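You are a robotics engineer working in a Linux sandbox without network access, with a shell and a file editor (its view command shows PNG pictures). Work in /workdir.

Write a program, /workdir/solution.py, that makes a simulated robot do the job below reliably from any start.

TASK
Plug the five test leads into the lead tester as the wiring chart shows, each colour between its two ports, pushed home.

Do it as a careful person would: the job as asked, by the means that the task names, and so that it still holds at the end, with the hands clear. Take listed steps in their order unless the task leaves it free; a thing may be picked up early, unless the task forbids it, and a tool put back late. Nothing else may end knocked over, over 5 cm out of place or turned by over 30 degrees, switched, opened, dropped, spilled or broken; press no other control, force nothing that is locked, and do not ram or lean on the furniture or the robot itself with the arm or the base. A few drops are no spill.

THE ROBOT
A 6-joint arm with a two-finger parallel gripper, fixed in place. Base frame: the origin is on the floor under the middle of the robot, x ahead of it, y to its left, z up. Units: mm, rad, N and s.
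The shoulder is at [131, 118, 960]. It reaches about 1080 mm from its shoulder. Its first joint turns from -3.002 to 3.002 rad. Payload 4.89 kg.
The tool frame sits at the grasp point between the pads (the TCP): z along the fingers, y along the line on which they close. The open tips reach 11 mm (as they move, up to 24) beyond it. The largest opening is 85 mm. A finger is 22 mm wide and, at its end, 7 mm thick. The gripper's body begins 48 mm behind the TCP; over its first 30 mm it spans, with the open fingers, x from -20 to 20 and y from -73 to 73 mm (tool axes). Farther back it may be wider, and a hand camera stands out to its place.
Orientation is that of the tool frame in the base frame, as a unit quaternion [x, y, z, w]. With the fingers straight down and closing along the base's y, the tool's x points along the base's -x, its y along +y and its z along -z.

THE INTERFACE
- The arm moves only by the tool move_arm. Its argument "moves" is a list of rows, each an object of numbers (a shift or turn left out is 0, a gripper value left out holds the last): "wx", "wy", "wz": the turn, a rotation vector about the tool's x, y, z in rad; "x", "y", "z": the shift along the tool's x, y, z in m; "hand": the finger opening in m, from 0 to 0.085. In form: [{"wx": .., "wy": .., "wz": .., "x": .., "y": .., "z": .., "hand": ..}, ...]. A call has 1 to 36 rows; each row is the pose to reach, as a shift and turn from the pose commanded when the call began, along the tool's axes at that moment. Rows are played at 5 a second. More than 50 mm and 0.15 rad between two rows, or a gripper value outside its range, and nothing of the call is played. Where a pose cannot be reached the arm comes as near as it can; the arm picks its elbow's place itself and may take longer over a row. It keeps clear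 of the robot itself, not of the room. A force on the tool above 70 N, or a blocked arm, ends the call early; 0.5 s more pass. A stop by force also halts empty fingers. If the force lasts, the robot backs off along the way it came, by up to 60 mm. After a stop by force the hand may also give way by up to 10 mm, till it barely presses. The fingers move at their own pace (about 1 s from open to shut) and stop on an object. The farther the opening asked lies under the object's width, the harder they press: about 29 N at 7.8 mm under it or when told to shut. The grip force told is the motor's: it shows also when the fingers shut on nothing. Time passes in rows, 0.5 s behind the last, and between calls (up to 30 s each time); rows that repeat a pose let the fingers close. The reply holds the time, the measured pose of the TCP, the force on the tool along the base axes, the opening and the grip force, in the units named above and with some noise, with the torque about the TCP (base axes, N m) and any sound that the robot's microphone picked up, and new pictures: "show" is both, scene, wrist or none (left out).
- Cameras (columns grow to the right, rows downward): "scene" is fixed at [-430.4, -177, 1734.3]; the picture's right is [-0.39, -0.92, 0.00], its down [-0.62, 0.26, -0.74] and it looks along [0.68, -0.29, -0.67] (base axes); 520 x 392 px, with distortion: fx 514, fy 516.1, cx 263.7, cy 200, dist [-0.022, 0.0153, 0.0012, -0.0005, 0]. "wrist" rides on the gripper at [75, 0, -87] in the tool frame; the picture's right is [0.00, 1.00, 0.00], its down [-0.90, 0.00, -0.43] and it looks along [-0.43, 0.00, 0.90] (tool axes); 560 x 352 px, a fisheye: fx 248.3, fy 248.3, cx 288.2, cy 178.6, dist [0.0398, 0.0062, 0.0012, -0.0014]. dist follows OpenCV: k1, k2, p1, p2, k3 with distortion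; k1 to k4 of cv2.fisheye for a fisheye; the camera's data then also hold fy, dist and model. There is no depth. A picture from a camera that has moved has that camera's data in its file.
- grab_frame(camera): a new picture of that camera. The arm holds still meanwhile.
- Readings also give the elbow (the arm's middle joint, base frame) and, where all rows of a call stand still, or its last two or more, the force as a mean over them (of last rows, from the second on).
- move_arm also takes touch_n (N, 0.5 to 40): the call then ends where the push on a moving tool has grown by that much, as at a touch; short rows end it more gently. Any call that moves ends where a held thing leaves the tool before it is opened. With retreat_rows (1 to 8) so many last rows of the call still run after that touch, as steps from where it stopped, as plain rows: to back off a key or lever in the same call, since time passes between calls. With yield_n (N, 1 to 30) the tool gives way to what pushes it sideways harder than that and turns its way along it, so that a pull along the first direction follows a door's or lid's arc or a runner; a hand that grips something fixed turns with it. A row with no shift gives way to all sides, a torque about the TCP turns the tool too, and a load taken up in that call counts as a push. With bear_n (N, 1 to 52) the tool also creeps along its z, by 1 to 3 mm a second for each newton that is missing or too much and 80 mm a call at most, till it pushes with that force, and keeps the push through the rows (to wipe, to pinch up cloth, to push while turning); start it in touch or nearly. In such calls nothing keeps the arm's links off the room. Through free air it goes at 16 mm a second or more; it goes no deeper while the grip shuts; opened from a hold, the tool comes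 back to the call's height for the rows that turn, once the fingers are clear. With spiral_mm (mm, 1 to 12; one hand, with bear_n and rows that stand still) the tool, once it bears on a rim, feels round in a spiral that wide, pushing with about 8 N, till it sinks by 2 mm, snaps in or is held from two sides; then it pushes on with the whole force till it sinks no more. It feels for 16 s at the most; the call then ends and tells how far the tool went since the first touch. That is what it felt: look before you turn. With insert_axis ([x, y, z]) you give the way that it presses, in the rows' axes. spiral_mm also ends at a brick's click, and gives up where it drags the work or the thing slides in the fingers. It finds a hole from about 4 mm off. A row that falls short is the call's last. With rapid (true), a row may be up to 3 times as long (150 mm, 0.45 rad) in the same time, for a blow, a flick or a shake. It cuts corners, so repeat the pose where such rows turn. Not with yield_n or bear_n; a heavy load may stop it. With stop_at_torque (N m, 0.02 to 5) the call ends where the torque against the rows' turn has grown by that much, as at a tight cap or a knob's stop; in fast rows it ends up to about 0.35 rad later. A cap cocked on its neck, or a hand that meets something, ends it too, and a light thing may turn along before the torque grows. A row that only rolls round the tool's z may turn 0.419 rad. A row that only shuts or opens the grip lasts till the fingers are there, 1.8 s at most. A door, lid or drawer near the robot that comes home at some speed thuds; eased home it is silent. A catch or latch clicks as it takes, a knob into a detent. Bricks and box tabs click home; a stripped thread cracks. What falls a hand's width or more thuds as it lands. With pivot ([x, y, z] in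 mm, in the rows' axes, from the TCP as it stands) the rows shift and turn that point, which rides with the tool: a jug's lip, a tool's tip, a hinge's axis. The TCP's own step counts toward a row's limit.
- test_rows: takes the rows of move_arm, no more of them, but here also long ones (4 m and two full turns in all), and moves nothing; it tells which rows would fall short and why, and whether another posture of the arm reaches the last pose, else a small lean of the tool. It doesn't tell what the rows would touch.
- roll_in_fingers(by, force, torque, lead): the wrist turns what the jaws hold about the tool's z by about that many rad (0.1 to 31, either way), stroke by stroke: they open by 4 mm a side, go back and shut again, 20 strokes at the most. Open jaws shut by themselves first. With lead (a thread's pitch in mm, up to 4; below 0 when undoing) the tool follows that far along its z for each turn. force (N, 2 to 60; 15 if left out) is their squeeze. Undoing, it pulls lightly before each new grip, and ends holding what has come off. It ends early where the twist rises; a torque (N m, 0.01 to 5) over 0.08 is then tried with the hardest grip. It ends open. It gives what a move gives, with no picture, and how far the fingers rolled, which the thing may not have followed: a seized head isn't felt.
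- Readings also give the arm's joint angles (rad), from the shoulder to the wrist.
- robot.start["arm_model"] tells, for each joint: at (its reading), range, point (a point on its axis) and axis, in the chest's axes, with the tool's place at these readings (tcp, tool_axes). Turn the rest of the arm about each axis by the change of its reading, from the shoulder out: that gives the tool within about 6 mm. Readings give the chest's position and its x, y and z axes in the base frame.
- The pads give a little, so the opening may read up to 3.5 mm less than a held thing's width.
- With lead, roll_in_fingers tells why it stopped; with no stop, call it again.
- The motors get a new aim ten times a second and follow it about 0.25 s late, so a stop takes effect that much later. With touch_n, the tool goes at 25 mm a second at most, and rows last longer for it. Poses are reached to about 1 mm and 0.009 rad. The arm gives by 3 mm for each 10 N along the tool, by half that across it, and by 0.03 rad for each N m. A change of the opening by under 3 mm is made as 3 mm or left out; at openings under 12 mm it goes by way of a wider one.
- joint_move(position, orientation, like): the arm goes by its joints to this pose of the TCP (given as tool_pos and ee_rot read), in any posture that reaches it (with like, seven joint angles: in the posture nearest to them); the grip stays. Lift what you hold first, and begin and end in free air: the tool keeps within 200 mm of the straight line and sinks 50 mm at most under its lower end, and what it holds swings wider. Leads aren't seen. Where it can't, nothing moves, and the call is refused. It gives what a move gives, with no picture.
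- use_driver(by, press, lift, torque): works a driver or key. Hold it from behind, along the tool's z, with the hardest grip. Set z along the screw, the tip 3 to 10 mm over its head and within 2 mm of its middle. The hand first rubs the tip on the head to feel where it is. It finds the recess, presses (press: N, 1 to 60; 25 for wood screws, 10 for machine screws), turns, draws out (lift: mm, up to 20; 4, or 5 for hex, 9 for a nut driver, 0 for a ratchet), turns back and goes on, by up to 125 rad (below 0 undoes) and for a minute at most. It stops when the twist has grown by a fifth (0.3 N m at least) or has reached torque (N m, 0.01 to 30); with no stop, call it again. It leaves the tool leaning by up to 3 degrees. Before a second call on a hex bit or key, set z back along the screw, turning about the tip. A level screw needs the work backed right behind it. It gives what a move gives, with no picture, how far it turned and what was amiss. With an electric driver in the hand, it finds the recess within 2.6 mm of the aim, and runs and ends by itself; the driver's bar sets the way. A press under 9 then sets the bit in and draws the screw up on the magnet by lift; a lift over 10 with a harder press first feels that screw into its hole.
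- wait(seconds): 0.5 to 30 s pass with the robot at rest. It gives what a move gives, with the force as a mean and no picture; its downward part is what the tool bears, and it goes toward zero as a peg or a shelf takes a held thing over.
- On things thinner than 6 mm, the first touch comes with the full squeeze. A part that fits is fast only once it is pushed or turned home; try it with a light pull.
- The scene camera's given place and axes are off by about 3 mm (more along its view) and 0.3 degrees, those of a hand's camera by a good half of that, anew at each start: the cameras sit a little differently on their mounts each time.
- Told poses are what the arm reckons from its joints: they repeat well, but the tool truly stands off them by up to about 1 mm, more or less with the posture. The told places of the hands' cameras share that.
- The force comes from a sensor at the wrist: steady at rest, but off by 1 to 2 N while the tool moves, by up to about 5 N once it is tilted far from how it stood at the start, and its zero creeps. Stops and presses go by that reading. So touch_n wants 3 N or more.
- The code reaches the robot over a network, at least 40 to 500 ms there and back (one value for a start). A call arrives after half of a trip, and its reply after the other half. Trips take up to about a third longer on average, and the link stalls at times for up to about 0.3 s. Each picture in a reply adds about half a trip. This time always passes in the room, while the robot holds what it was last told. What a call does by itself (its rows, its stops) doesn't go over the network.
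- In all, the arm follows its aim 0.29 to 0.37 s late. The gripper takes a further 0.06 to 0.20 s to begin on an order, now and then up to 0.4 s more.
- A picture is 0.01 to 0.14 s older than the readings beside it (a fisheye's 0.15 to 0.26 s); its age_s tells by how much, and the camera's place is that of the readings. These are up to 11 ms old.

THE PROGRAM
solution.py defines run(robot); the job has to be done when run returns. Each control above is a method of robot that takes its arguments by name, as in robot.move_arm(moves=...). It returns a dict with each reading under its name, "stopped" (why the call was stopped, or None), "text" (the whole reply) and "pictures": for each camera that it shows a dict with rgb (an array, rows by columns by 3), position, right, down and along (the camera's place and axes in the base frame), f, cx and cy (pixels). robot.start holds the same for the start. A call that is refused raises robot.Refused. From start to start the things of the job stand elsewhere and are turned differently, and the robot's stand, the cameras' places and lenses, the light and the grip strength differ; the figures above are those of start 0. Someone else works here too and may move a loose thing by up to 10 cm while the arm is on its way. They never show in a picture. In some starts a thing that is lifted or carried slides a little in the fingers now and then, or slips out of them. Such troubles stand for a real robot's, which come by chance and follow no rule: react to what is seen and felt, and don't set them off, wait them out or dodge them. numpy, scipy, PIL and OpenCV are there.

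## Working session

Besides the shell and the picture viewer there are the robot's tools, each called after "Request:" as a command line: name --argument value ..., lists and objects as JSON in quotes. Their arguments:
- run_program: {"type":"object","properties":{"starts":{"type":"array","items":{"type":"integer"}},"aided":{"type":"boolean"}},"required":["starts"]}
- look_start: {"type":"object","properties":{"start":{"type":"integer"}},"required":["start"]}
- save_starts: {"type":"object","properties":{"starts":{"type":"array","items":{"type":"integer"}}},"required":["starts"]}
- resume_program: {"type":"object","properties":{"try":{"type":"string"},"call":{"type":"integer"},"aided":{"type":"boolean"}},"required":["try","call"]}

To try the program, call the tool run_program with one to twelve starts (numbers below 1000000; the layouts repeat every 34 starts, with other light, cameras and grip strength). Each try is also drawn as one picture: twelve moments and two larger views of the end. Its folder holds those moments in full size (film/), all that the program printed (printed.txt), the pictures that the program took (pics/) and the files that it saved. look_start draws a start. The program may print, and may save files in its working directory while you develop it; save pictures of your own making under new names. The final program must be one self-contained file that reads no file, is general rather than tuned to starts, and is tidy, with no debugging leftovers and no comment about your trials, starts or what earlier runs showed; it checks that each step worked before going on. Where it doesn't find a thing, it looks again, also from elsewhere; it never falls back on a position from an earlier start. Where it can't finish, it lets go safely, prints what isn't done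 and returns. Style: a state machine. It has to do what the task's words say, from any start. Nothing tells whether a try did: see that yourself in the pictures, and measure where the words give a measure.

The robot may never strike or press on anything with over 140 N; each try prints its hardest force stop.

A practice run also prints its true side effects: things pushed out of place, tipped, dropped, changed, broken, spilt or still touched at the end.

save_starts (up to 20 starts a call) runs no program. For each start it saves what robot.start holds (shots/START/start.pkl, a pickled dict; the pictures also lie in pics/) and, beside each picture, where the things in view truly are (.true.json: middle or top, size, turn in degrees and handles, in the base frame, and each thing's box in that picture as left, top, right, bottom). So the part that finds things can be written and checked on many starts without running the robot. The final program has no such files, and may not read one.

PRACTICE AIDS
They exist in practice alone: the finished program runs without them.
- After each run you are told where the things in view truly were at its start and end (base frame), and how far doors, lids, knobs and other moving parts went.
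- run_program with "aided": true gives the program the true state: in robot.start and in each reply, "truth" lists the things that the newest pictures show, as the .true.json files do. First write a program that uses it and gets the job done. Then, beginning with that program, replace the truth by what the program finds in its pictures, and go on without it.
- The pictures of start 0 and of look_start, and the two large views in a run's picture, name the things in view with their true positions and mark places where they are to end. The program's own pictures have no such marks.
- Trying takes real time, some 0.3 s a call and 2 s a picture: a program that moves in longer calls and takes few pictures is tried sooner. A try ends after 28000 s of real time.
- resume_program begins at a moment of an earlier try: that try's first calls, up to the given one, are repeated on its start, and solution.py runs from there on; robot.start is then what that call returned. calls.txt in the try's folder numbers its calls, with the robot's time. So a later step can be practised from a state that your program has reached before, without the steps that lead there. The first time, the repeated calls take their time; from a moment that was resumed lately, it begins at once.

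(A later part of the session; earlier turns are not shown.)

```bash
cd /workdir/src; wc -l *.py; cat build.sh; cat a_head.py; cat g_arm.py
```

```text
   218 a_head.py
    64 b_edges.py
   117 c_tester.py
   212 d_plugs.py
    73 dev.py
    52 e_cords.py
   348 f_plan.py
   112 g_arm.py
   466 h_job.py
  1589 sol.py
  3251 total
cd /workdir/src; cat [a-z]_*.py > sol.py; python3 -m py_compile sol.py
if [ "$1" = dev ]; then cat sol.py dev.py > /workdir/solution.py; fi
if [ "$1" = final ]; then cp sol.py /workdir/solution.py; fi
"""Plugs five test leads into the lead tester as its wiring chart shows.

Once the tester is found, all work is done in its frame: the origin lies on its face, midway
along the row of ports; x points out of the face, y from the digits to the letters, z up.
A plug's frame has x towards its cord and y across its wide side, so that a plug which is
home has the tester's axes. Lengths are in mm, angles in rad.
"""
import itertools
from collections import Counter
from dataclasses import dataclass, replace
from functools import cache, cached_property

import cv2
import numpy as np
from scipy.signal import find_peaks
from scipy.spatial import cKDTree
from scipy.spatial.transform import Rotation

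COLOURS = ("yellow", "blue", "red", "green", "black")
PORT_NAMES = "12345ABCDE"
PORT_Y = np.array([-208., -164., -120., -76., -32., 32., 76., 120., 164., 208.])
TABLE = -40.0
LID = 45.0
TESTER_HALF_LENGTH = 233.0
TESTER_DEPTH = 96.0

# A plug's parts as (middle along x, half sizes).
NOSE = (-13.75, (4.25, 5.0, 3.6))
BODY = (1.6, (11.1, 7.4, 5.6))
COLLAR = (15.3, (2.6, 6.55, 5.25))
NOSE_TIP = 18.5
COLLAR_END = 18.0
HOME = 9.5
CORD_LENGTH = 440.0

PAD = 11.0
FINGER_TIP = 24.0
MOST_HEADING = 2.2


# ---------------------------------------------------------------- geometry

class Pose:
    def __init__(self, p=(0, 0, 0), R=np.eye(3)):
        self.p = np.array(p, float)
        self.R = np.array(R, float)

    def __matmul__(self, other):
        return Pose(self.apply(other.p), self.R @ other.R)

    def inverse(self):
        return Pose(-self.p @ self.R, self.R.T)

    def apply(self, points):
        return np.asarray(points) @ self.R.T + self.p

    def local(self, points):
        return (np.asarray(points) - self.p) @ self.R

    def shifted(self, by):
        return Pose(self.p + by, self.R)

    def stepped(self, step):
        return self @ Pose(step[:3], turn(*step[3:]))

    def step_to(self, other):
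        return np.r_[self.local(other.p), Rotation.from_matrix(self.R.T @ other.R).as_rotvec()]

    @property
    def heading(self):
        return np.arctan2(self.R[1, 0], self.R[0, 0])


def turn(x=0.0, y=0.0, z=0.0):
    return cv2.Rodrigues(np.array([x, y, z], float))[0]


def hand_axes(heading=0.0, lean=0.0, roll=0.0):
    """Fingers down, the camera's side towards the heading and the hand leaning that way."""
    return turn(z=heading) @ turn(x=roll) @ turn(y=lean) @ np.diag([1.0, -1.0, -1.0])


def grid(*axes):
    return np.stack(np.meshgrid(*axes, indexing="ij"), -1)


def disc(size):
    return cv2.getStructuringElement(cv2.MORPH_ELLIPSE, (size, size))


def hand_underside(y, opening):
    """How far the gripper reaches along the tool's z, at each distance y from its middle."""
    tip = np.interp(opening, (28, 55, 85), (FINGER_TIP, 21, 11))
    out = np.abs(y) - opening / 2
    finger = np.interp(out, (7.5, 8.5, 12, 14, 32, 36, 58, 59),
                       (0, -9, -9, -38, -41, -60, -85, -999)) + tip
    return np.where(out < 0, -45.0, finger)


# ---------------------------------------------------------------- pictures

class View:
    """A picture with its camera, placed in a frame of choice."""

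    def __init__(self, picture, frame=Pose(), tool=None, opening=85.0):
        self.picture = picture
        self.frame = frame
        self.opening = opening
        left, _, right = np.linalg.svd(
            np.column_stack([picture["right"], picture["down"], picture["along"]]))
        self.camera = frame.inverse() @ Pose(picture["position"], left @ right)
        self.tool = tool and frame.inverse() @ tool

    def project(self, points):
        c, k = self.picture, self.picture["dist"]
        x, y, z = np.moveaxis(self.camera.local(points), -1, 0)
        if c["model"] == "fisheye":
            r = np.maximum(np.hypot(x, y), 1e-6)
            angle = np.arctan2(r, z)
            a2 = angle * angle
            scale = angle * (1 + a2 * (k[0] + a2 * (k[1] + a2 * (k[2] + a2 * k[3])))) / r
            u, v, seen = x * scale, y * scale, angle < 1.08
        else:
            seen = z > np.hypot(x, y)
            x, y = x / np.where(seen, z, np.inf), y / np.where(seen, z, np.inf)
            r2 = x * x + y * y
            scale = 1 + r2 * (k[0] + r2 * (k[1] + r2 * k[4]))
            u = x * scale + 2 * k[2] * x * y + k[3] * (r2 + 2 * x * x)
            v = y * scale + k[2] * (r2 + 2 * y * y) + 2 * k[3] * x * y
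        u, v = c["cx"] + c["f"] * u, c["cy"] + c.get("fy", c["f"]) * v
        rows, columns = c["rgb"].shape[:2]
        seen &= (u > 2) & (u < columns - 3) & (v > 2) & (v < rows - 3)
        return np.stack([u, v], -1), seen

    def clear_of_hand(self, points, margin=3.0):
        """Which points the gripper does not hide."""
        clear = np.ones(np.shape(points)[:-1], bool)
        if self.tool is None:
            return clear
        eye = self.tool.local(self.camera.p)
        ray = self.tool.local(points) - eye
        for x in (PAD + margin, 0.0, -PAD - margin):
            part = (x - eye[0]) / np.minimum(ray[..., 0], -1e-6)
            y, z = np.abs(eye[1] + part * ray[..., 1]), eye[2] + part * ray[..., 2]
            reach = np.maximum(hand_underside(y + margin, self.opening),
                               hand_underside(np.maximum(y - 3 * margin, 0), self.opening))
            clear &= (part > 1) | (z > reach + margin)
        return clear

    def read(self, image, points):
        """The image's values at these points, and where they are seen."""
        pixels, seen = self.project(points)
        return sample(image, pixels), seen & self.clear_of_hand(points)

    @cached_property
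    def balanced(self):
        """The picture in units of its usual grey."""
        rgb = cv2.GaussianBlur(self.picture["rgb"].astype(np.float32), (0, 0), 0.6) + 4
        rows, columns = rgb.shape[:2]
        middle = rgb[:rows // 2:3, columns // 5:-columns // 5:3].reshape(-1, 3)
        grey = middle.mean(1, keepdims=True)
        return rgb / (np.median(middle / grey, axis=0) * np.median(grey))

    @cached_property
    def channels(self):
        """Brightness, whiteness, and how much each pixel shows of each lead's colour."""
        grey = self.balanced.mean(2)
        plain = np.float32((np.ptp(self.balanced, axis=2) < 0.15) & (grey > 0.5) & (grey < 1.35))
        usual = ((cv2.GaussianBlur(plain * grey, (0, 0), 14) + 0.02)
                 / (cv2.GaussianBlur(plain, (0, 0), 14) + 0.02))
        red, green, blue = np.moveaxis(self.balanced, -1, 0) / usual
        return {
            "grey": grey / usual,
            "white": np.minimum(np.minimum(red, green), blue),
            "warm": 1.3 * red - 0.8 * blue,
            "yellow": np.minimum(red, green) - blue,
            "blue": blue - np.maximum(red, green),
            "red": red - 1.2 * np.maximum(green, blue) + 0.2 * blue,
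            "green": 1.5 * (green - np.maximum(red, blue)),
            "black": 1 - np.maximum(np.maximum(red, green), blue),
        }

    @cached_property
    def open_pixels(self):
        """Where the hand's camera sees the room: 1 there, 0 on the gripper and outside the lens."""
        c = self.picture
        rows, columns = c["rgb"].shape[:2]
        v, u = np.moveaxis(grid(np.arange(0, rows, 2) - c["cy"], np.arange(0, columns, 2) - c["cx"]), -1, 0) / c["f"]
        angle = np.hypot(u, v) / (1 + c["dist"][0] * (u * u + v * v))
        rays = np.stack([u, v, np.hypot(u, v) / np.tan(angle + 1e-9)], -1)
        rays /= np.linalg.norm(rays, axis=-1, keepdims=True) + 1e-9
        clear = self.clear_of_hand(self.camera.apply(300 * rays)) & (angle < 1.08)
        return cv2.resize(np.float32(clear), (columns, rows))

    @cached_property
    def cord_signs(self):
        """For each lead, how much a pixel speaks for (+) or against (-) the middle of its cord."""
        channels = self.channels
        pixels_per_mm = self.picture["f"] / (self.camera.p[2] - TABLE - 15)
        signs = {colour: np.clip(channels[colour] / np.maximum(0.3, 0.6 * channels["grey"]) * 1.4 - 0.4, 0, 1)
                 for colour in COLOURS[:4]}
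        things = np.max([*signs.values(), np.clip((channels["white"] - 1.15) / 0.2, 0, 1)], axis=0)
        # A black cord is a thin dark line with a gleam along its middle; shadows are paler.
        light = np.where(things > 0.3, np.float32(1), np.minimum(1 - channels["black"], 1.1))
        solid = cv2.morphologyEx(light, cv2.MORPH_OPEN, disc(2 * round(pixels_per_mm) + 1))
        ground = cv2.morphologyEx(solid, cv2.MORPH_CLOSE, disc(2 * round(6 * pixels_per_mm) + 1))
        signs["black"] = np.clip((0.88 - solid / ground) / 0.26, 0, 1)
        return {colour: cv2.GaussianBlur(np.maximum(sign, 0.35 * things) - 0.35, (0, 0), 1.2 * pixels_per_mm)
                * self.open_pixels for colour, sign in signs.items()}


def sample(image, pixels):
    flat = pixels.reshape(-1, 2).astype(np.float32)
    padded = np.pad(flat, ((0, -len(flat) % 256), (0, 0))).reshape(-1, 256, 2)
    values = cv2.remap(image, padded, None, cv2.INTER_LINEAR, borderMode=cv2.BORDER_REPLICATE)
    return values.reshape(-1, *image.shape[2:])[:len(flat)].reshape(pixels.shape[:-1] + image.shape[2:])


# ---------------------------------------------------------------- the arm

def tool_pose(reply):
    return Pose(reply["tool_pos"], Rotation.from_quat(reply["ee_rot"]).as_matrix())


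class Arm:
    """Moves the tool through poses given in a frame of choice, and keeps track of its aim."""

    def __init__(self, robot):
        self.robot = robot
        self.frame = Pose()
        self.reply = robot.start
        self.heard = ""
        self.camera_error = np.zeros(3)
        self.aim = self.measured
        self.aim_readings = 1

        model = robot.start["arm_model"]
        points, axes = np.array(model["point"]), np.array(model["axis"])
        in_plane = points - np.outer(points @ axes[1], axes[1])
        self.shoulder = points[0] + robot.start["chest position"]
        self.side_offset = (points[6] - points[0]) @ axes[1]
        self.wrist_offset = (points[6] - points[5]) @ axes[5]
        self.hand_length = (model["tcp"] - points[5]) @ axes[6]
        self.length = np.linalg.norm(np.diff(in_plane[[1, 3, 4]], axis=0), axis=1).sum()
        self.roll_range = model["range"][6]

    @property
    def measured(self):
        return tool_pose(self.reply)

    @property
    def pose(self):
        return self.frame.inverse() @ self.measured

    @property
    def width(self):
        return self.reply["gripper_width"]

    @property
    def grips(self):
        return self.reply["gripper_force"] > 5 and self.width > 1.5

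    @property
    def force(self):
        return np.array(self.reply.get("mean force", self.reply["force"])) @ self.frame.R

    def slack(self, pose):
        """How much farther the arm could stretch than this pose needs."""
        tool = self.frame @ pose
        wrist = tool.apply([0, 0, -self.hand_length]) - self.shoulder
        swing = np.arctan2(wrist[1], wrist[0]) - np.arctan2(self.side_offset, np.hypot(*wrist[:2]))
        side = turn(z=swing)[:, 1]
        link = np.cross(side, tool.R[:, 2])
        end = wrist - self.side_offset * side - self.wrist_offset * link / np.linalg.norm(link)
        return self.length - np.linalg.norm(end)

    def path(self, poses, pace):
        """Steps from the aim through the poses, turning the way that the last joint allows."""
        steps, here, roll = [], self.aim, self.reply["joint angles"][6]
        for pose in poses:
            step = here.step_to(self.frame @ pose)
            if abs(step[5]) > 1.5 and not self.roll_range[0] < roll + step[5] < self.roll_range[1]:
                step[3:] *= 1 - 2 * np.pi / np.linalg.norm(step[3:])
            count = int(max(np.linalg.norm(step[:3]) / pace, np.linalg.norm(step[3:]) / 0.13)) + 1
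            steps += [here.stepped(step * (k + 1) / count) for k in range(count)]
            here, roll = steps[-1], roll + step[5]
        return steps

    def move(self, *poses, hand=None, pace=40.0, hold=0, show="none", **stops):
        """Goes through the poses; False if something ended the move early."""
        steps = self.path(poses, pace) or [self.aim]
        steps += steps[-1:] * hold
        self.heard = ""
        while steps:
            part, steps = steps[:22], steps[22:]
            rows = [dict(zip(("x", "y", "z", "wx", "wy", "wz"),
                             (self.aim.step_to(step) / [1e3, 1e3, 1e3, 1, 1, 1]).tolist())) for step in part]
            if hand is not None:
                rows[0]["hand"] = hand / 1e3
            self.reply = self.robot.move_arm(moves=rows, show="none" if steps else show, **stops)
            self.heard += " ".join(line for line in self.reply["text"].split("\n") if line.startswith("heard"))
            if self.reply["stopped"] or "out of reach" in self.reply["text"]:
                self.aim, self.aim_readings = self.measured, 0
                return False
            self.aim = part[-1]
        if hold and np.linalg.norm(self.force) < 4:
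            self.aim_readings = min(self.aim_readings + 1, 4)
            self.aim = self.aim.stepped(self.aim.step_to(self.measured) / self.aim_readings)
        return True

    def look(self, *poses, **options):
        """Goes through the poses and takes a picture with the hand's camera."""
        if not self.move(*poses, hold=2, show="wrist", **options):
            self.move(hold=1, show="wrist")
        told = self.frame.shifted(-self.camera_error)
        return View(self.reply["pictures"]["wrist"], told, self.measured, self.width)

    def in_reach(self, pose, target):
        """The pose, swung about the target towards the robot as far as it takes to reach it."""
        towards = (self.frame.local(self.shoulder) - pose.p) * [1, 1, 0]
        axis = np.cross([0, 0, 1], towards) / np.linalg.norm(towards)
        for angle in np.arange(0, 0.8, 0.05):
            swing = turn(*(axis * angle))
            swung = Pose(target + swing @ (pose.p - target), swing @ pose.R)
            swung.p[2] = max(swung.p[2], pose.p[2] + 40 * angle)
            if self.slack(swung) > 20:
                break
        return swung
```

```bash
cd /workdir/src; cat h_job.py
```

```text
# ---------------------------------------------------------------- the job

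class Job:
    """A state machine: each state is a method that returns the next one, or None at the end."""

    ROUNDS = 45
    PUSHES = 4
    PRESSES = 2
    FAULTS = 5

    def __init__(self, robot):
        self.robot = robot
        self.arm = Arm(robot)
        self.wiring = None
        self.filled = {}
        self.loose, self.views = [], []
        self.plug = self.port = self.grasp = self.held = None
        self.face = Pose()
        self.grip_offset = 0.0
        self.unsure = self.wary = False
        self.rounds = self.pushes = self.faults = 0
        self.failed_grasps = {colour: [] for colour in COLOURS}
        self.setbacks, self.rolls, self.presses = Counter(), Counter(), Counter()

    def run(self):
        state = self.find_tester
        while state:
            try:
                state = state()
            except (self.robot.Refused, ArithmeticError, LookupError, ValueError, cv2.error) as fault:
                state = self.after_fault(state, fault)

    def after_fault(self, state, fault):
        """After a refused call or a reckoning that failed: lays down what is held and begins afresh."""
        print(f"Fault in {state.__name__}: {fault}")
        self.faults += 1
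        if state == self.finish:
            return self.report
        if self.arm.grips and state not in (self.press, self.release, self.abandon):
            return self.abandon if state == self.park else self.park
        if self.faults > self.FAULTS:
            return self.finish if self.wiring else self.report
        return self.abandon if self.wiring else self.find_tester

    def abandon(self):
        self.let_go(25)
        return self.survey

    # ---- finding things

    def find_tester(self):
        self.wiring, tried = None, []
        for _ in range(4):
            self.arm.frame = Pose()
            self.arm.move(tool_pose(self.robot.start), hand=85)
            picture = self.robot.grab_frame(camera="scene")["pictures"]["scene"]
            guesses = tester_guesses(View(picture), (300, 0), 1150, (720, 770, 820, 870, 920),
                                     np.radians(np.arange(0, 360, 3)))
            guess = next(pose for _, pose in guesses
                         if all(np.linalg.norm(pose.step_to(old) / [80, 80, 200, 1, 1, 0.3]) > 1 for old in tried))
            tried.append(guess)
            if self.confirm_tester(guess):
                return self.feel_height
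        print("The tester was not found.")
        return self.report

    def confirm_tester(self, guess):
        """Looks at the guessed place from afar, then from near; makes the tester's frame the arm's."""
        arm = self.arm
        arm.frame, arm.camera_error = guess, np.zeros(3)
        far = Pose((230, 0, 240), hand_axes(lean=0.7))
        if arm.slack(far) < 10:
            return False
        view = arm.look(far.shifted([0, 0, max(arm.pose.p[2] - 260, 0)]), far, hand=85)
        heights, headings = LID + np.arange(-70, 71, 10), np.radians(np.arange(-10, 11, 2))
        score, rough = tester_guesses(view, (0, 0), 360, heights, headings)[0]
        fit = fit_tester([view], rough, 10, (5, 5, 4, 3, 2, 1.5, 1.5))
        if score < 0.45 or fit.quality < 0.45:
            return False
        arm.frame = arm.frame @ fit.pose
        fit = fit_tester([arm.look(Pose((60, 0, 110), hand_axes(lean=0.25)))], Pose(), 5, (5, 4, 3, 2, 1.5, 1.5))
        if fit.quality < 0.45:
            return False
        arm.frame = arm.frame @ Pose(fit.pose.p, turn(z=fit.pose.heading))
        return True

    def feel_height(self):
        """Touches the bare part of the tester's lid with both fingers, to learn how far off the camera's height is."""
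        arm = self.arm
        touch = Pose((-45, 0, LID + FINGER_TIP), hand_axes())
        arm.move(touch.shifted([0, 0, 45]), hand=25, hold=1)
        arm.move(touch.shifted([0, 0, 12]), pace=10, hold=2)
        if not arm.move(touch.shifted([0, 0, -10]), touch_n=3, pace=0.7) and arm.reply["stopped"]:
            arm.camera_error = np.array([0, 0, arm.pose.p[2] - touch.p[2]])
            arm.frame = arm.frame.shifted(arm.camera_error)
        arm.move(touch.shifted([0, 0, 60]))
        return self.read_wiring

    def read_wiring(self):
        for x, y, z, lean in ((-40, 0, 270, 0.55), (-20, 50, 260, 0.7), (-20, -50, 260, 0.7),
                              (60, 0, 280, 0.75), (-70, 0, 280, 0.4), (150, 0, 240, 0.85)):
            pose = self.arm.in_reach(Pose((x, y, z), hand_axes(lean=lean)), np.array([-215, 0, 93]))
            self.wiring = read_chart(self.arm.look(Pose((max(x, 40), y, z), pose.R), pose))
            if self.wiring:
                print("Wiring:", ", ".join(f"{colour} {PORT_NAMES[a]}-{PORT_NAMES[b]}"
                                           for colour, (a, b) in self.wiring.items()))
                return self.survey
        print("The wiring chart could not be read.")
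        return self.report

    def look_from(self, places):
        """Views from these (x, y, z, lean), beginning at the end that is nearer."""
        if abs(self.arm.pose.p[1] - places[0][1]) > abs(self.arm.pose.p[1] - places[-1][1]):
            places = places[::-1]
        views = []
        for x, y, z, lean in places:
            target = np.array([x - lean * (z - TABLE), y, TABLE])
            pose = self.arm.in_reach(Pose((x, y, z), hand_axes(lean=lean)), target)
            views.append(self.arm.look(pose, hand=85, **({"touch_n": 5} if self.wary else {})))
        return views

    @property
    def seated(self):
        return list(self.filled.values())

    def open_ports(self, colour):
        return [port for port in self.wiring[colour] if port not in self.filled]

    def read_ports(self, views):
        """Notes which ports hold their plug; where that is news, it takes a closer look first."""
        views = [trued(view) for view in views]
        for colour, ports in self.wiring.items():
            for port in ports:
                plug = fit_seated(views, colour, port)
                if plug.seen != (port in self.filled) or (plug.seen and sticks_out(plug) > 2):
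                    y = PORT_Y[port]
                    close = self.look_from([(25, y - 50, 90, 0.1), (-25, y, 95, 0), (25, y + 50, 90, 0.1)])
                    plug = fit_seated([trued(view) for view in close], colour, port)
                if plug.seen and (sticks_out(plug) < 1.5 or self.presses[port] < self.PRESSES):
                    self.filled[port] = plug
                elif self.filled.pop(port, None):
                    print(f"Port {PORT_NAMES[port]} has lost its plug.")

    def needs_pressing(self, tolerance):
        """Picks a filled port whose plug sticks out, if there is one."""
        self.port = next((port for port, plug in self.filled.items()
                          if sticks_out(plug) > tolerance and self.presses[port] < self.PRESSES), None)
        return self.port is not None

    def survey(self):
        """Checks the ports and finds the loose plugs with their cords."""
        self.rounds += 1
        if self.rounds > self.ROUNDS:
            return self.finish
        shift = 25 * (self.rounds % 3 - 1)
        self.views = self.look_from([(85, shift - 135, 150, -0.05), (175, shift, 160, 0.1),
                                     (85, shift + 150, 150, -0.05)])
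        if all(fit_face(view).support < 20 for view in self.views):
            self.rounds += 10
            return self.find_tester
        self.read_ports(self.views)
        if len(self.filled) == len(PORT_Y):
            return self.check_all
        if self.needs_pressing(2):
            return self.press
        wanted = {colour: len(self.open_ports(colour)) for colour in COLOURS}
        self.loose = find_plugs(self.views, wanted, self.seated)
        for places in ([(250, -140, 150, -0.1), (300, 0, 160, 0), (250, 140, 150, -0.1)],
                       [(70, -300, 130, 0), (170, -260, 130, 0.1)], [(70, 290, 130, 0), (170, 250, 130, 0.1)]):
            if not self.loose:
                self.arm.move(hand=0, hold=1)
                views = self.look_from(places)
                self.loose = find_plugs(views, wanted, self.seated)
                self.views += views
        self.trace_cords(self.views)
        if not self.loose:
            self.loose = list(filter(None, (far_end(self.views, mate) for mate in self.seated if wanted[mate.colour])))
            self.rounds += 3
        return self.choose if self.loose else self.survey

    def trace_cords(self, views):
        plugs = [plug for plug in self.loose + self.seated if plug.seen]
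        ends = Counter(plug.colour for plug in plugs)
        for plug in plugs:
            plug.cord = trace_cord(views, plug, CORD_LENGTH / ends[plug.colour] + 10)

    def planner(self, plug):
        return GraspPlanner(self.arm, plug, self.loose, self.seated, self.failed_grasps[plug.colour])

    def choose(self):
        def effort(plug, port):
            grasp = self.planner(plug).direct(port, limit=6, most=200)
            return grasp.cost if grasp else 6

        def reluctance(plug):
            return 1.5 * max(self.setbacks[plug.colour] - 1, 0) + 8 * max(0.6 - plug.quality, 0)

        self.wary = not all(plug.seen for plug in self.loose)
        self.plug, self.port = next_move(self.loose, self.seated, self.wiring, effort, reluctance)
        return self.inspect

    def inspect(self):
        """Looks closely at the chosen plug and plans how to take it."""
        colour, (x, y, z) = self.plug.colour, self.plug.pose.p
        low = max(z + 85, 55)
        views = self.look_from([(max(x + 15, 55), y - 55, low, 0.2), (x - 55, y, LID + 42, 0),
                                (max(x + 15, 55), y + 55, low, 0.2)])
        others = [other for other in self.loose if other is not self.plug]
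        plug = fit_plug(views, colour, [self.plug.pose, Pose((x, y, TABLE + 6), turn(z=self.plug.pose.heading))]
                        + lying_starts(views[1], self.plug.pose)[4:])
        if plug.quality < 0.55:
            plug = max([plug] + find_plugs(views, {colour: 1}, others + self.seated), key=lambda plug: plug.quality)
        moved = self.plug.quality > 0.55 and np.linalg.norm(plug.pose.p - self.plug.pose.p) > 5
        if plug.quality < 0.42 or moved:
            if self.plug.seen and self.setbacks[colour] < 2:
                return self.set_back(f"the {colour} plug is not where it was seen")
        if plug.quality < 0.42:
            plug = replace(self.plug, quality=0.0)
        views += self.views
        self.loose = [plug] + [self.looked_at_again(views, other) for other in others]
        self.plug = plug
        self.trace_cords(views)
        self.grasp = self.planner(plug).best(self.port)
        return self.take if self.grasp else self.set_back(f"no way to take the {colour} plug")

    def looked_at_again(self, views, plug):
        if np.linalg.norm(plug.pose.p - self.plug.pose.p) > 80:
            return plug
        again = fit_plug(views, plug.colour, [plug.pose])
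        return again if again.quality > 0.45 else plug

    def set_back(self, why):
        print("Trying again:", why)
        self.setbacks[self.plug.colour] += 1
        return self.survey

    # ---- moving a plug

    def take(self):
        arm, grasp = self.arm, self.grasp
        self.failed_grasps[self.plug.colour].append(grasp.tool)
        if not self.reach_down(grasp):
            return self.give_up("the fingers met something on their way down")
        arm.move(hand=0, hold=1)
        narrowest, widest = (1.5, 5.5) if grasp.on_cord else (8, 17)
        if not narrowest < arm.width < widest:
            return self.give_up("the fingers shut on something else")
        self.held = held_pose(arm.pose, grasp.plug)
        self.unsure = abs(self.plug.roll) > 0.2
        self.pushes = 0
        if not self.lift():
            return self.give_up("the plug was caught or slipped on its way up")
        return self.carry if self.holds_plug and can_go_home(self.held, 1) else self.park

    @property
    def holds_plug(self):
        return 14 < self.arm.width < 16

    def reach_down(self, grasp):
        """Brings the open fingers round what they are to take; they may come to rest a little high."""
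        arm = self.arm
        first = grasp.hover if grasp.entry is None else grasp.hover.shifted(grasp.entry)
        above = first.shifted(-42 * first.R[:, 2])
        high = arm.in_reach(above.shifted([0, 0, max(LID + 37 - above.p[2], 0)]), first.p)
        arm.move(high, above, hand=grasp.opening if grasp.entry is None else 0, hold=2)
        if grasp.entry is not None:
            if not arm.move(first, grasp.hover, touch_n=6, pace=4):
                return False
            arm.move(hand=grasp.opening, hold=1)
        if arm.move(grasp.tool, touch_n=6, pace=4):
            return True
        short = arm.pose.p[2] - grasp.tool.p[2]
        return short < 4.5 and arm.move(grasp.tool.shifted([0, 0, short + 0.7]))

    def give_up(self, why):
        """Lets go; till the next plug is chosen the arm moves warily, in case a cord hangs on the hand."""
        self.let_go(self.grasp.opening)
        self.wary = True
        return self.set_back(why)

    def lift(self):
        """Raises the plug: back along the way in, out from under the filled ports, and up."""
        tool, grasp = self.arm.pose, self.grasp
        away = np.zeros(3) if grasp.entry is None else np.r_[max(grasp.entry[0], 0), grasp.entry[1:]]
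        x, y, z = (plug_points(self.plug.pose) + away).T
        under = np.abs(y[:, None] - PORT_Y[list(self.filled)]).min(1, initial=99) < 13
        if z.mean() > TABLE + 25:
            away[0] = max(15 - x.min(), 0)
        else:
            away += [max(33 - x[under].min(initial=99), 0), 0, 10]
        return self.arm.move(tool.shifted(away), tool.shifted(away - 25 * tool.R[:, 2]),
                             touch_n=6 if away[2] else 14, pace=4)

    def tool_for(self, plug_pose):
        return plug_pose @ self.held.inverse()

    def carry(self):
        """Takes the plug over the other leads to a place before its port."""
        arm = self.arm
        here = arm.pose @ self.held
        y = PORT_Y[self.port]
        height = np.interp(abs(y - here.p[1]), (60, 250), (30, 60))
        way = [Pose((max(here.p[0], 65), here.p[1], height), turn(z=here.heading)), Pose((70, y, height))]
        if not arm.move(*(arm.in_reach(self.tool_for(pose), pose.p) for pose in way), touch_n=7, pace=20):
            return self.lost_or_caught
        return self.align

    def lost_or_caught(self):
        return self.park if self.arm.width > 8 else self.give_up(f"the {self.plug.colour} plug got away")

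    def align(self):
        """Measures the held plug and the port in one picture, with the plug just beside the port.

        Where the plug may have shifted in the fingers, its nose first feels for the tester's face.
        """
        arm, colour = self.arm, self.plug.colour
        side = 1 if self.port in (0, 5) or (self.port not in (4, 9) and self.port + 1 not in self.filled) else -1
        y = PORT_Y[self.port] + 11 * side
        spread = np.array([4, 2, 0.6, 0.02, 0.1, 0.02])
        if self.unsure:
            if arm.move(self.tool_for(Pose((NOSE_TIP + 22, y + 3 * side, 4))), touch_n=4, pace=5):
                if arm.move(self.tool_for(Pose((NOSE_TIP - 14, y + 3 * side, 4))), touch_n=4, pace=1.5):
                    return self.lost_or_caught
            gap = self.face.local((arm.pose @ self.held).apply([-NOSE_TIP, 0, 0]))[0]
            self.held = self.held.stepped(np.array([-gap, 0, 0, 0, 0, 0]))
            spread = np.array([0.3, 2, 8, 0.02, 0.3, 0.02])
        eye = self.held.local([75, 0, -87]) - [-NOSE_TIP, 0, 3.6]
        view = arm.look(self.tool_for(Pose((NOSE_TIP + 20, y, 20 * eye[2] / eye[0] - 1))), pace=20)
        if not self.holds_plug:
            return self.lost_or_caught
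        face = fit_face(view, 2)
        self.face = face.pose if face.support > 15 else Pose()
        expected = arm.pose @ self.held
        plug = fit_held(view, colour, expected, spread)
        moved = expected.step_to(plug.pose)
        if not self.unsure and (plug.quality < 0.35 or abs(moved[0]) > 3 or abs(moved[4]) > 0.12):
            self.unsure = True
            return self.align
        self.held = arm.pose.inverse() @ plug.pose
        if plug.quality < 0.25 or foreign_cord_on(view, plug) or not can_go_home(self.held, 0):
            return self.park
        self.grip_offset = self.held.p[1]
        return self.push

    def depth(self):
        """How far the held plug's nose is in the port."""
        return -self.face.local((self.arm.pose @ self.held).apply([-NOSE_TIP, 0, 0]))[0]

    def at_port(self, depth, y=0.0, z=0.0, tip=0.0):
        """The tool's pose with the nose this deep in the port, shifted and tipped about the nose's end."""
        end = Pose((-depth, PORT_Y[self.port] + y, z), turn(y=tip))
        return self.tool_for(self.face @ end @ Pose((NOSE_TIP, 0, 0)))

    def push(self):
        arm = self.arm
        self.pushes += 1
        miss = (0, 0, 1.2, -1.2)[self.pushes - 1]
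        arm.move(self.at_port(-12, z=miss), self.at_port(-4, z=miss), pace=10, hold=2)
        arm.move(self.at_port(19, z=miss), touch_n=20, pace=1.5)
        if "snap" in arm.heard or (self.holds_plug and self.depth() > 1 and self.work_in()):
            return self.release
        arm.move(self.at_port(-15), pace=5, hold=1)
        self.unsure = True
        return self.align if self.holds_plug and self.pushes < self.PUSHES else self.lost_or_caught

    def work_in(self):
        """Rocks a plug that has stuck part way, under a steady push; True once it snaps home."""
        for tip, y, z in ((0, 0, 0), (0.07, 0, 0), (-0.07, 0, 0), (0, 0, 1.5), (0, 0, -1.5), (0, 1.5, 0), (0, -1.5, 0)):
            self.arm.move(self.at_port(min(self.depth(), 8) + 9, y, z, tip), pace=2, hold=1)
            if "snap" in self.arm.heard:
                self.arm.move(self.at_port(15), pace=2, hold=1)
                self.arm.move(self.at_port(self.depth()), pace=3, hold=1)
                return True
        return False

    def release(self):
        colour = self.plug.colour
        self.let_go(25)
        self.filled[self.port] = Plug(colour, home_pose(self.port), 1.0)
        self.failed_grasps[colour].clear()
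        self.setbacks[colour] = self.presses[self.port] = 0
        print(f"The {colour} plug is in port {PORT_NAMES[self.port]}.")
        return self.survey

    def let_go(self, opening):
        """Opens the fingers and draws them back above the tester, shaking off a cord that catches on them."""
        arm = self.arm
        arm.move(hand=opening, hold=1)
        start = arm.pose
        back = start.shifted(-50 * start.R[:, 2])
        high = arm.in_reach(back.shifted([0, 0, max(LID + 42 - back.p[2], 0)]), start.apply([0, 0, 20]))
        low = start.shifted(-15 * start.R[:, 2])
        for aside in (15, -15):
            if arm.move(back, high, touch_n=4.5, pace=10):
                return
            arm.move(low, low.shifted(aside * low.R[:, 1]), hand=45, touch_n=8, pace=5)
        arm.move(back, high, touch_n=25, pace=10)

    def park(self):
        """Lays the plug down where there is room."""
        arm, colour = self.arm, self.plug.colour
        spot = free_spot(self.plug, self.grasp.behind, self.loose, self.seated)
        tool = next((tool for tool in self.ways_to_lay(spot) if arm.slack(tool.shifted(-60 * tool.R[:, 2])) > 12
                     and abs(tool.heading) < MOST_HEADING), None)
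        if tool:
            level = Pose(tool.p + [-20, 0, 48], hand_axes(tool.heading, 0.2))
            up = arm.pose.shifted([max(50 - arm.pose.p[0], 0), 0, max(level.p[2] - arm.pose.p[2], 0)])
            if arm.move(up, level, tool.shifted([0, 0, 22]), touch_n=7, pace=20):
                arm.move(tool, touch_n=5, pace=4)
        return self.give_up(f"the {colour} plug was laid down to be taken afresh")

    def ways_to_lay(self, spot):
        """Tool poses that lay the plug on a spot, best first; one held by its narrow sides is tipped over."""
        rolls, swing = [0.0], 0.0
        if 10.5 < self.arm.width < 13.5 and abs(self.plug.roll) > 0.5:
            self.rolls[self.plug.colour] += 1
            count = self.rolls[self.plug.colour]
            tip = np.copysign(1.0, -self.plug.roll) * (-1 if count % 4 == 0 else 1)
            rolls, swing = [tip, -tip, 0.0], (0.7, 0, -0.7)[count % 3]
        outline = [(x, side * y, z) for x in (-PAD, PAD) for side in (-1, 1)
                   for y, z in ((22, FINGER_TIP), (47, -17), (72, -60))]
        lean = -np.arcsin(self.tool_for(Pose()).R[2, 0])
        less_lean = Pose(R=turn(y=lean - np.clip(lean, -0.3, 0.4)))
        for roll, yaw in itertools.product(rolls, (swing, 0, -0.6, 0.6, -1.2, 1.2, -1.8, 1.8)):
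            tool = self.tool_for(spot @ Pose(R=turn(z=yaw) @ turn(x=roll))) @ less_lean
            lowest = min(tool.apply(outline)[:, 2].min() - 3, plug_points(tool @ self.held)[:, 2].min() - 1)
            yield tool.shifted([0, 0, TABLE - lowest])

    # ---- checking

    def press(self):
        """Takes hold of a plug that has crept out of its port, and pushes it home again."""
        arm, plug = self.arm, self.filled[self.port]
        self.presses[self.port] += 1
        axes = hand_axes(lean=0.25)
        point = (plug.pose.p[0] + 8, PORT_Y[self.port], 0)
        tool = Pose(point + axes @ [0, -self.grip_offset, 5 - FINGER_TIP], axes)
        if self.reach_down(Grasp(tool, tool, 25, 8)):
            arm.move(hand=0, hold=1)
            if self.holds_plug:
                arm.move(tool.shifted([-sticks_out(plug) - 10, 0, 0]), touch_n=18, pace=1.5)
        self.let_go(25)
        return self.check_all if len(self.filled) == len(PORT_Y) else self.survey

    def check_all(self):
        self.read_ports(self.look_from([(10, y, 95, 0.1) for y in (-170, -60, 60, 170)]))
        if len(self.filled) < len(PORT_Y):
            return self.survey
        return self.press if self.needs_pressing(0.7) else self.finish

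    def finish(self):
        self.arm.move(Pose((130, 0, 200), hand_axes(lean=0.2)), hand=85)
        return self.report

    def report(self):
        if not self.wiring:
            print("Not done: plugging in the five leads.")
            return None
        missing = [f"{colour} to {PORT_NAMES[port]}" for colour in COLOURS for port in self.open_ports(colour)]
        missing += [f"pushing {PORT_NAMES[port]} home" for port, plug in self.filled.items() if sticks_out(plug) > 1.5]
        print("Not done: " + ", ".join(missing) if missing else "All five leads are plugged in.")
        return None


def run(robot):
    Job(robot).run()
```

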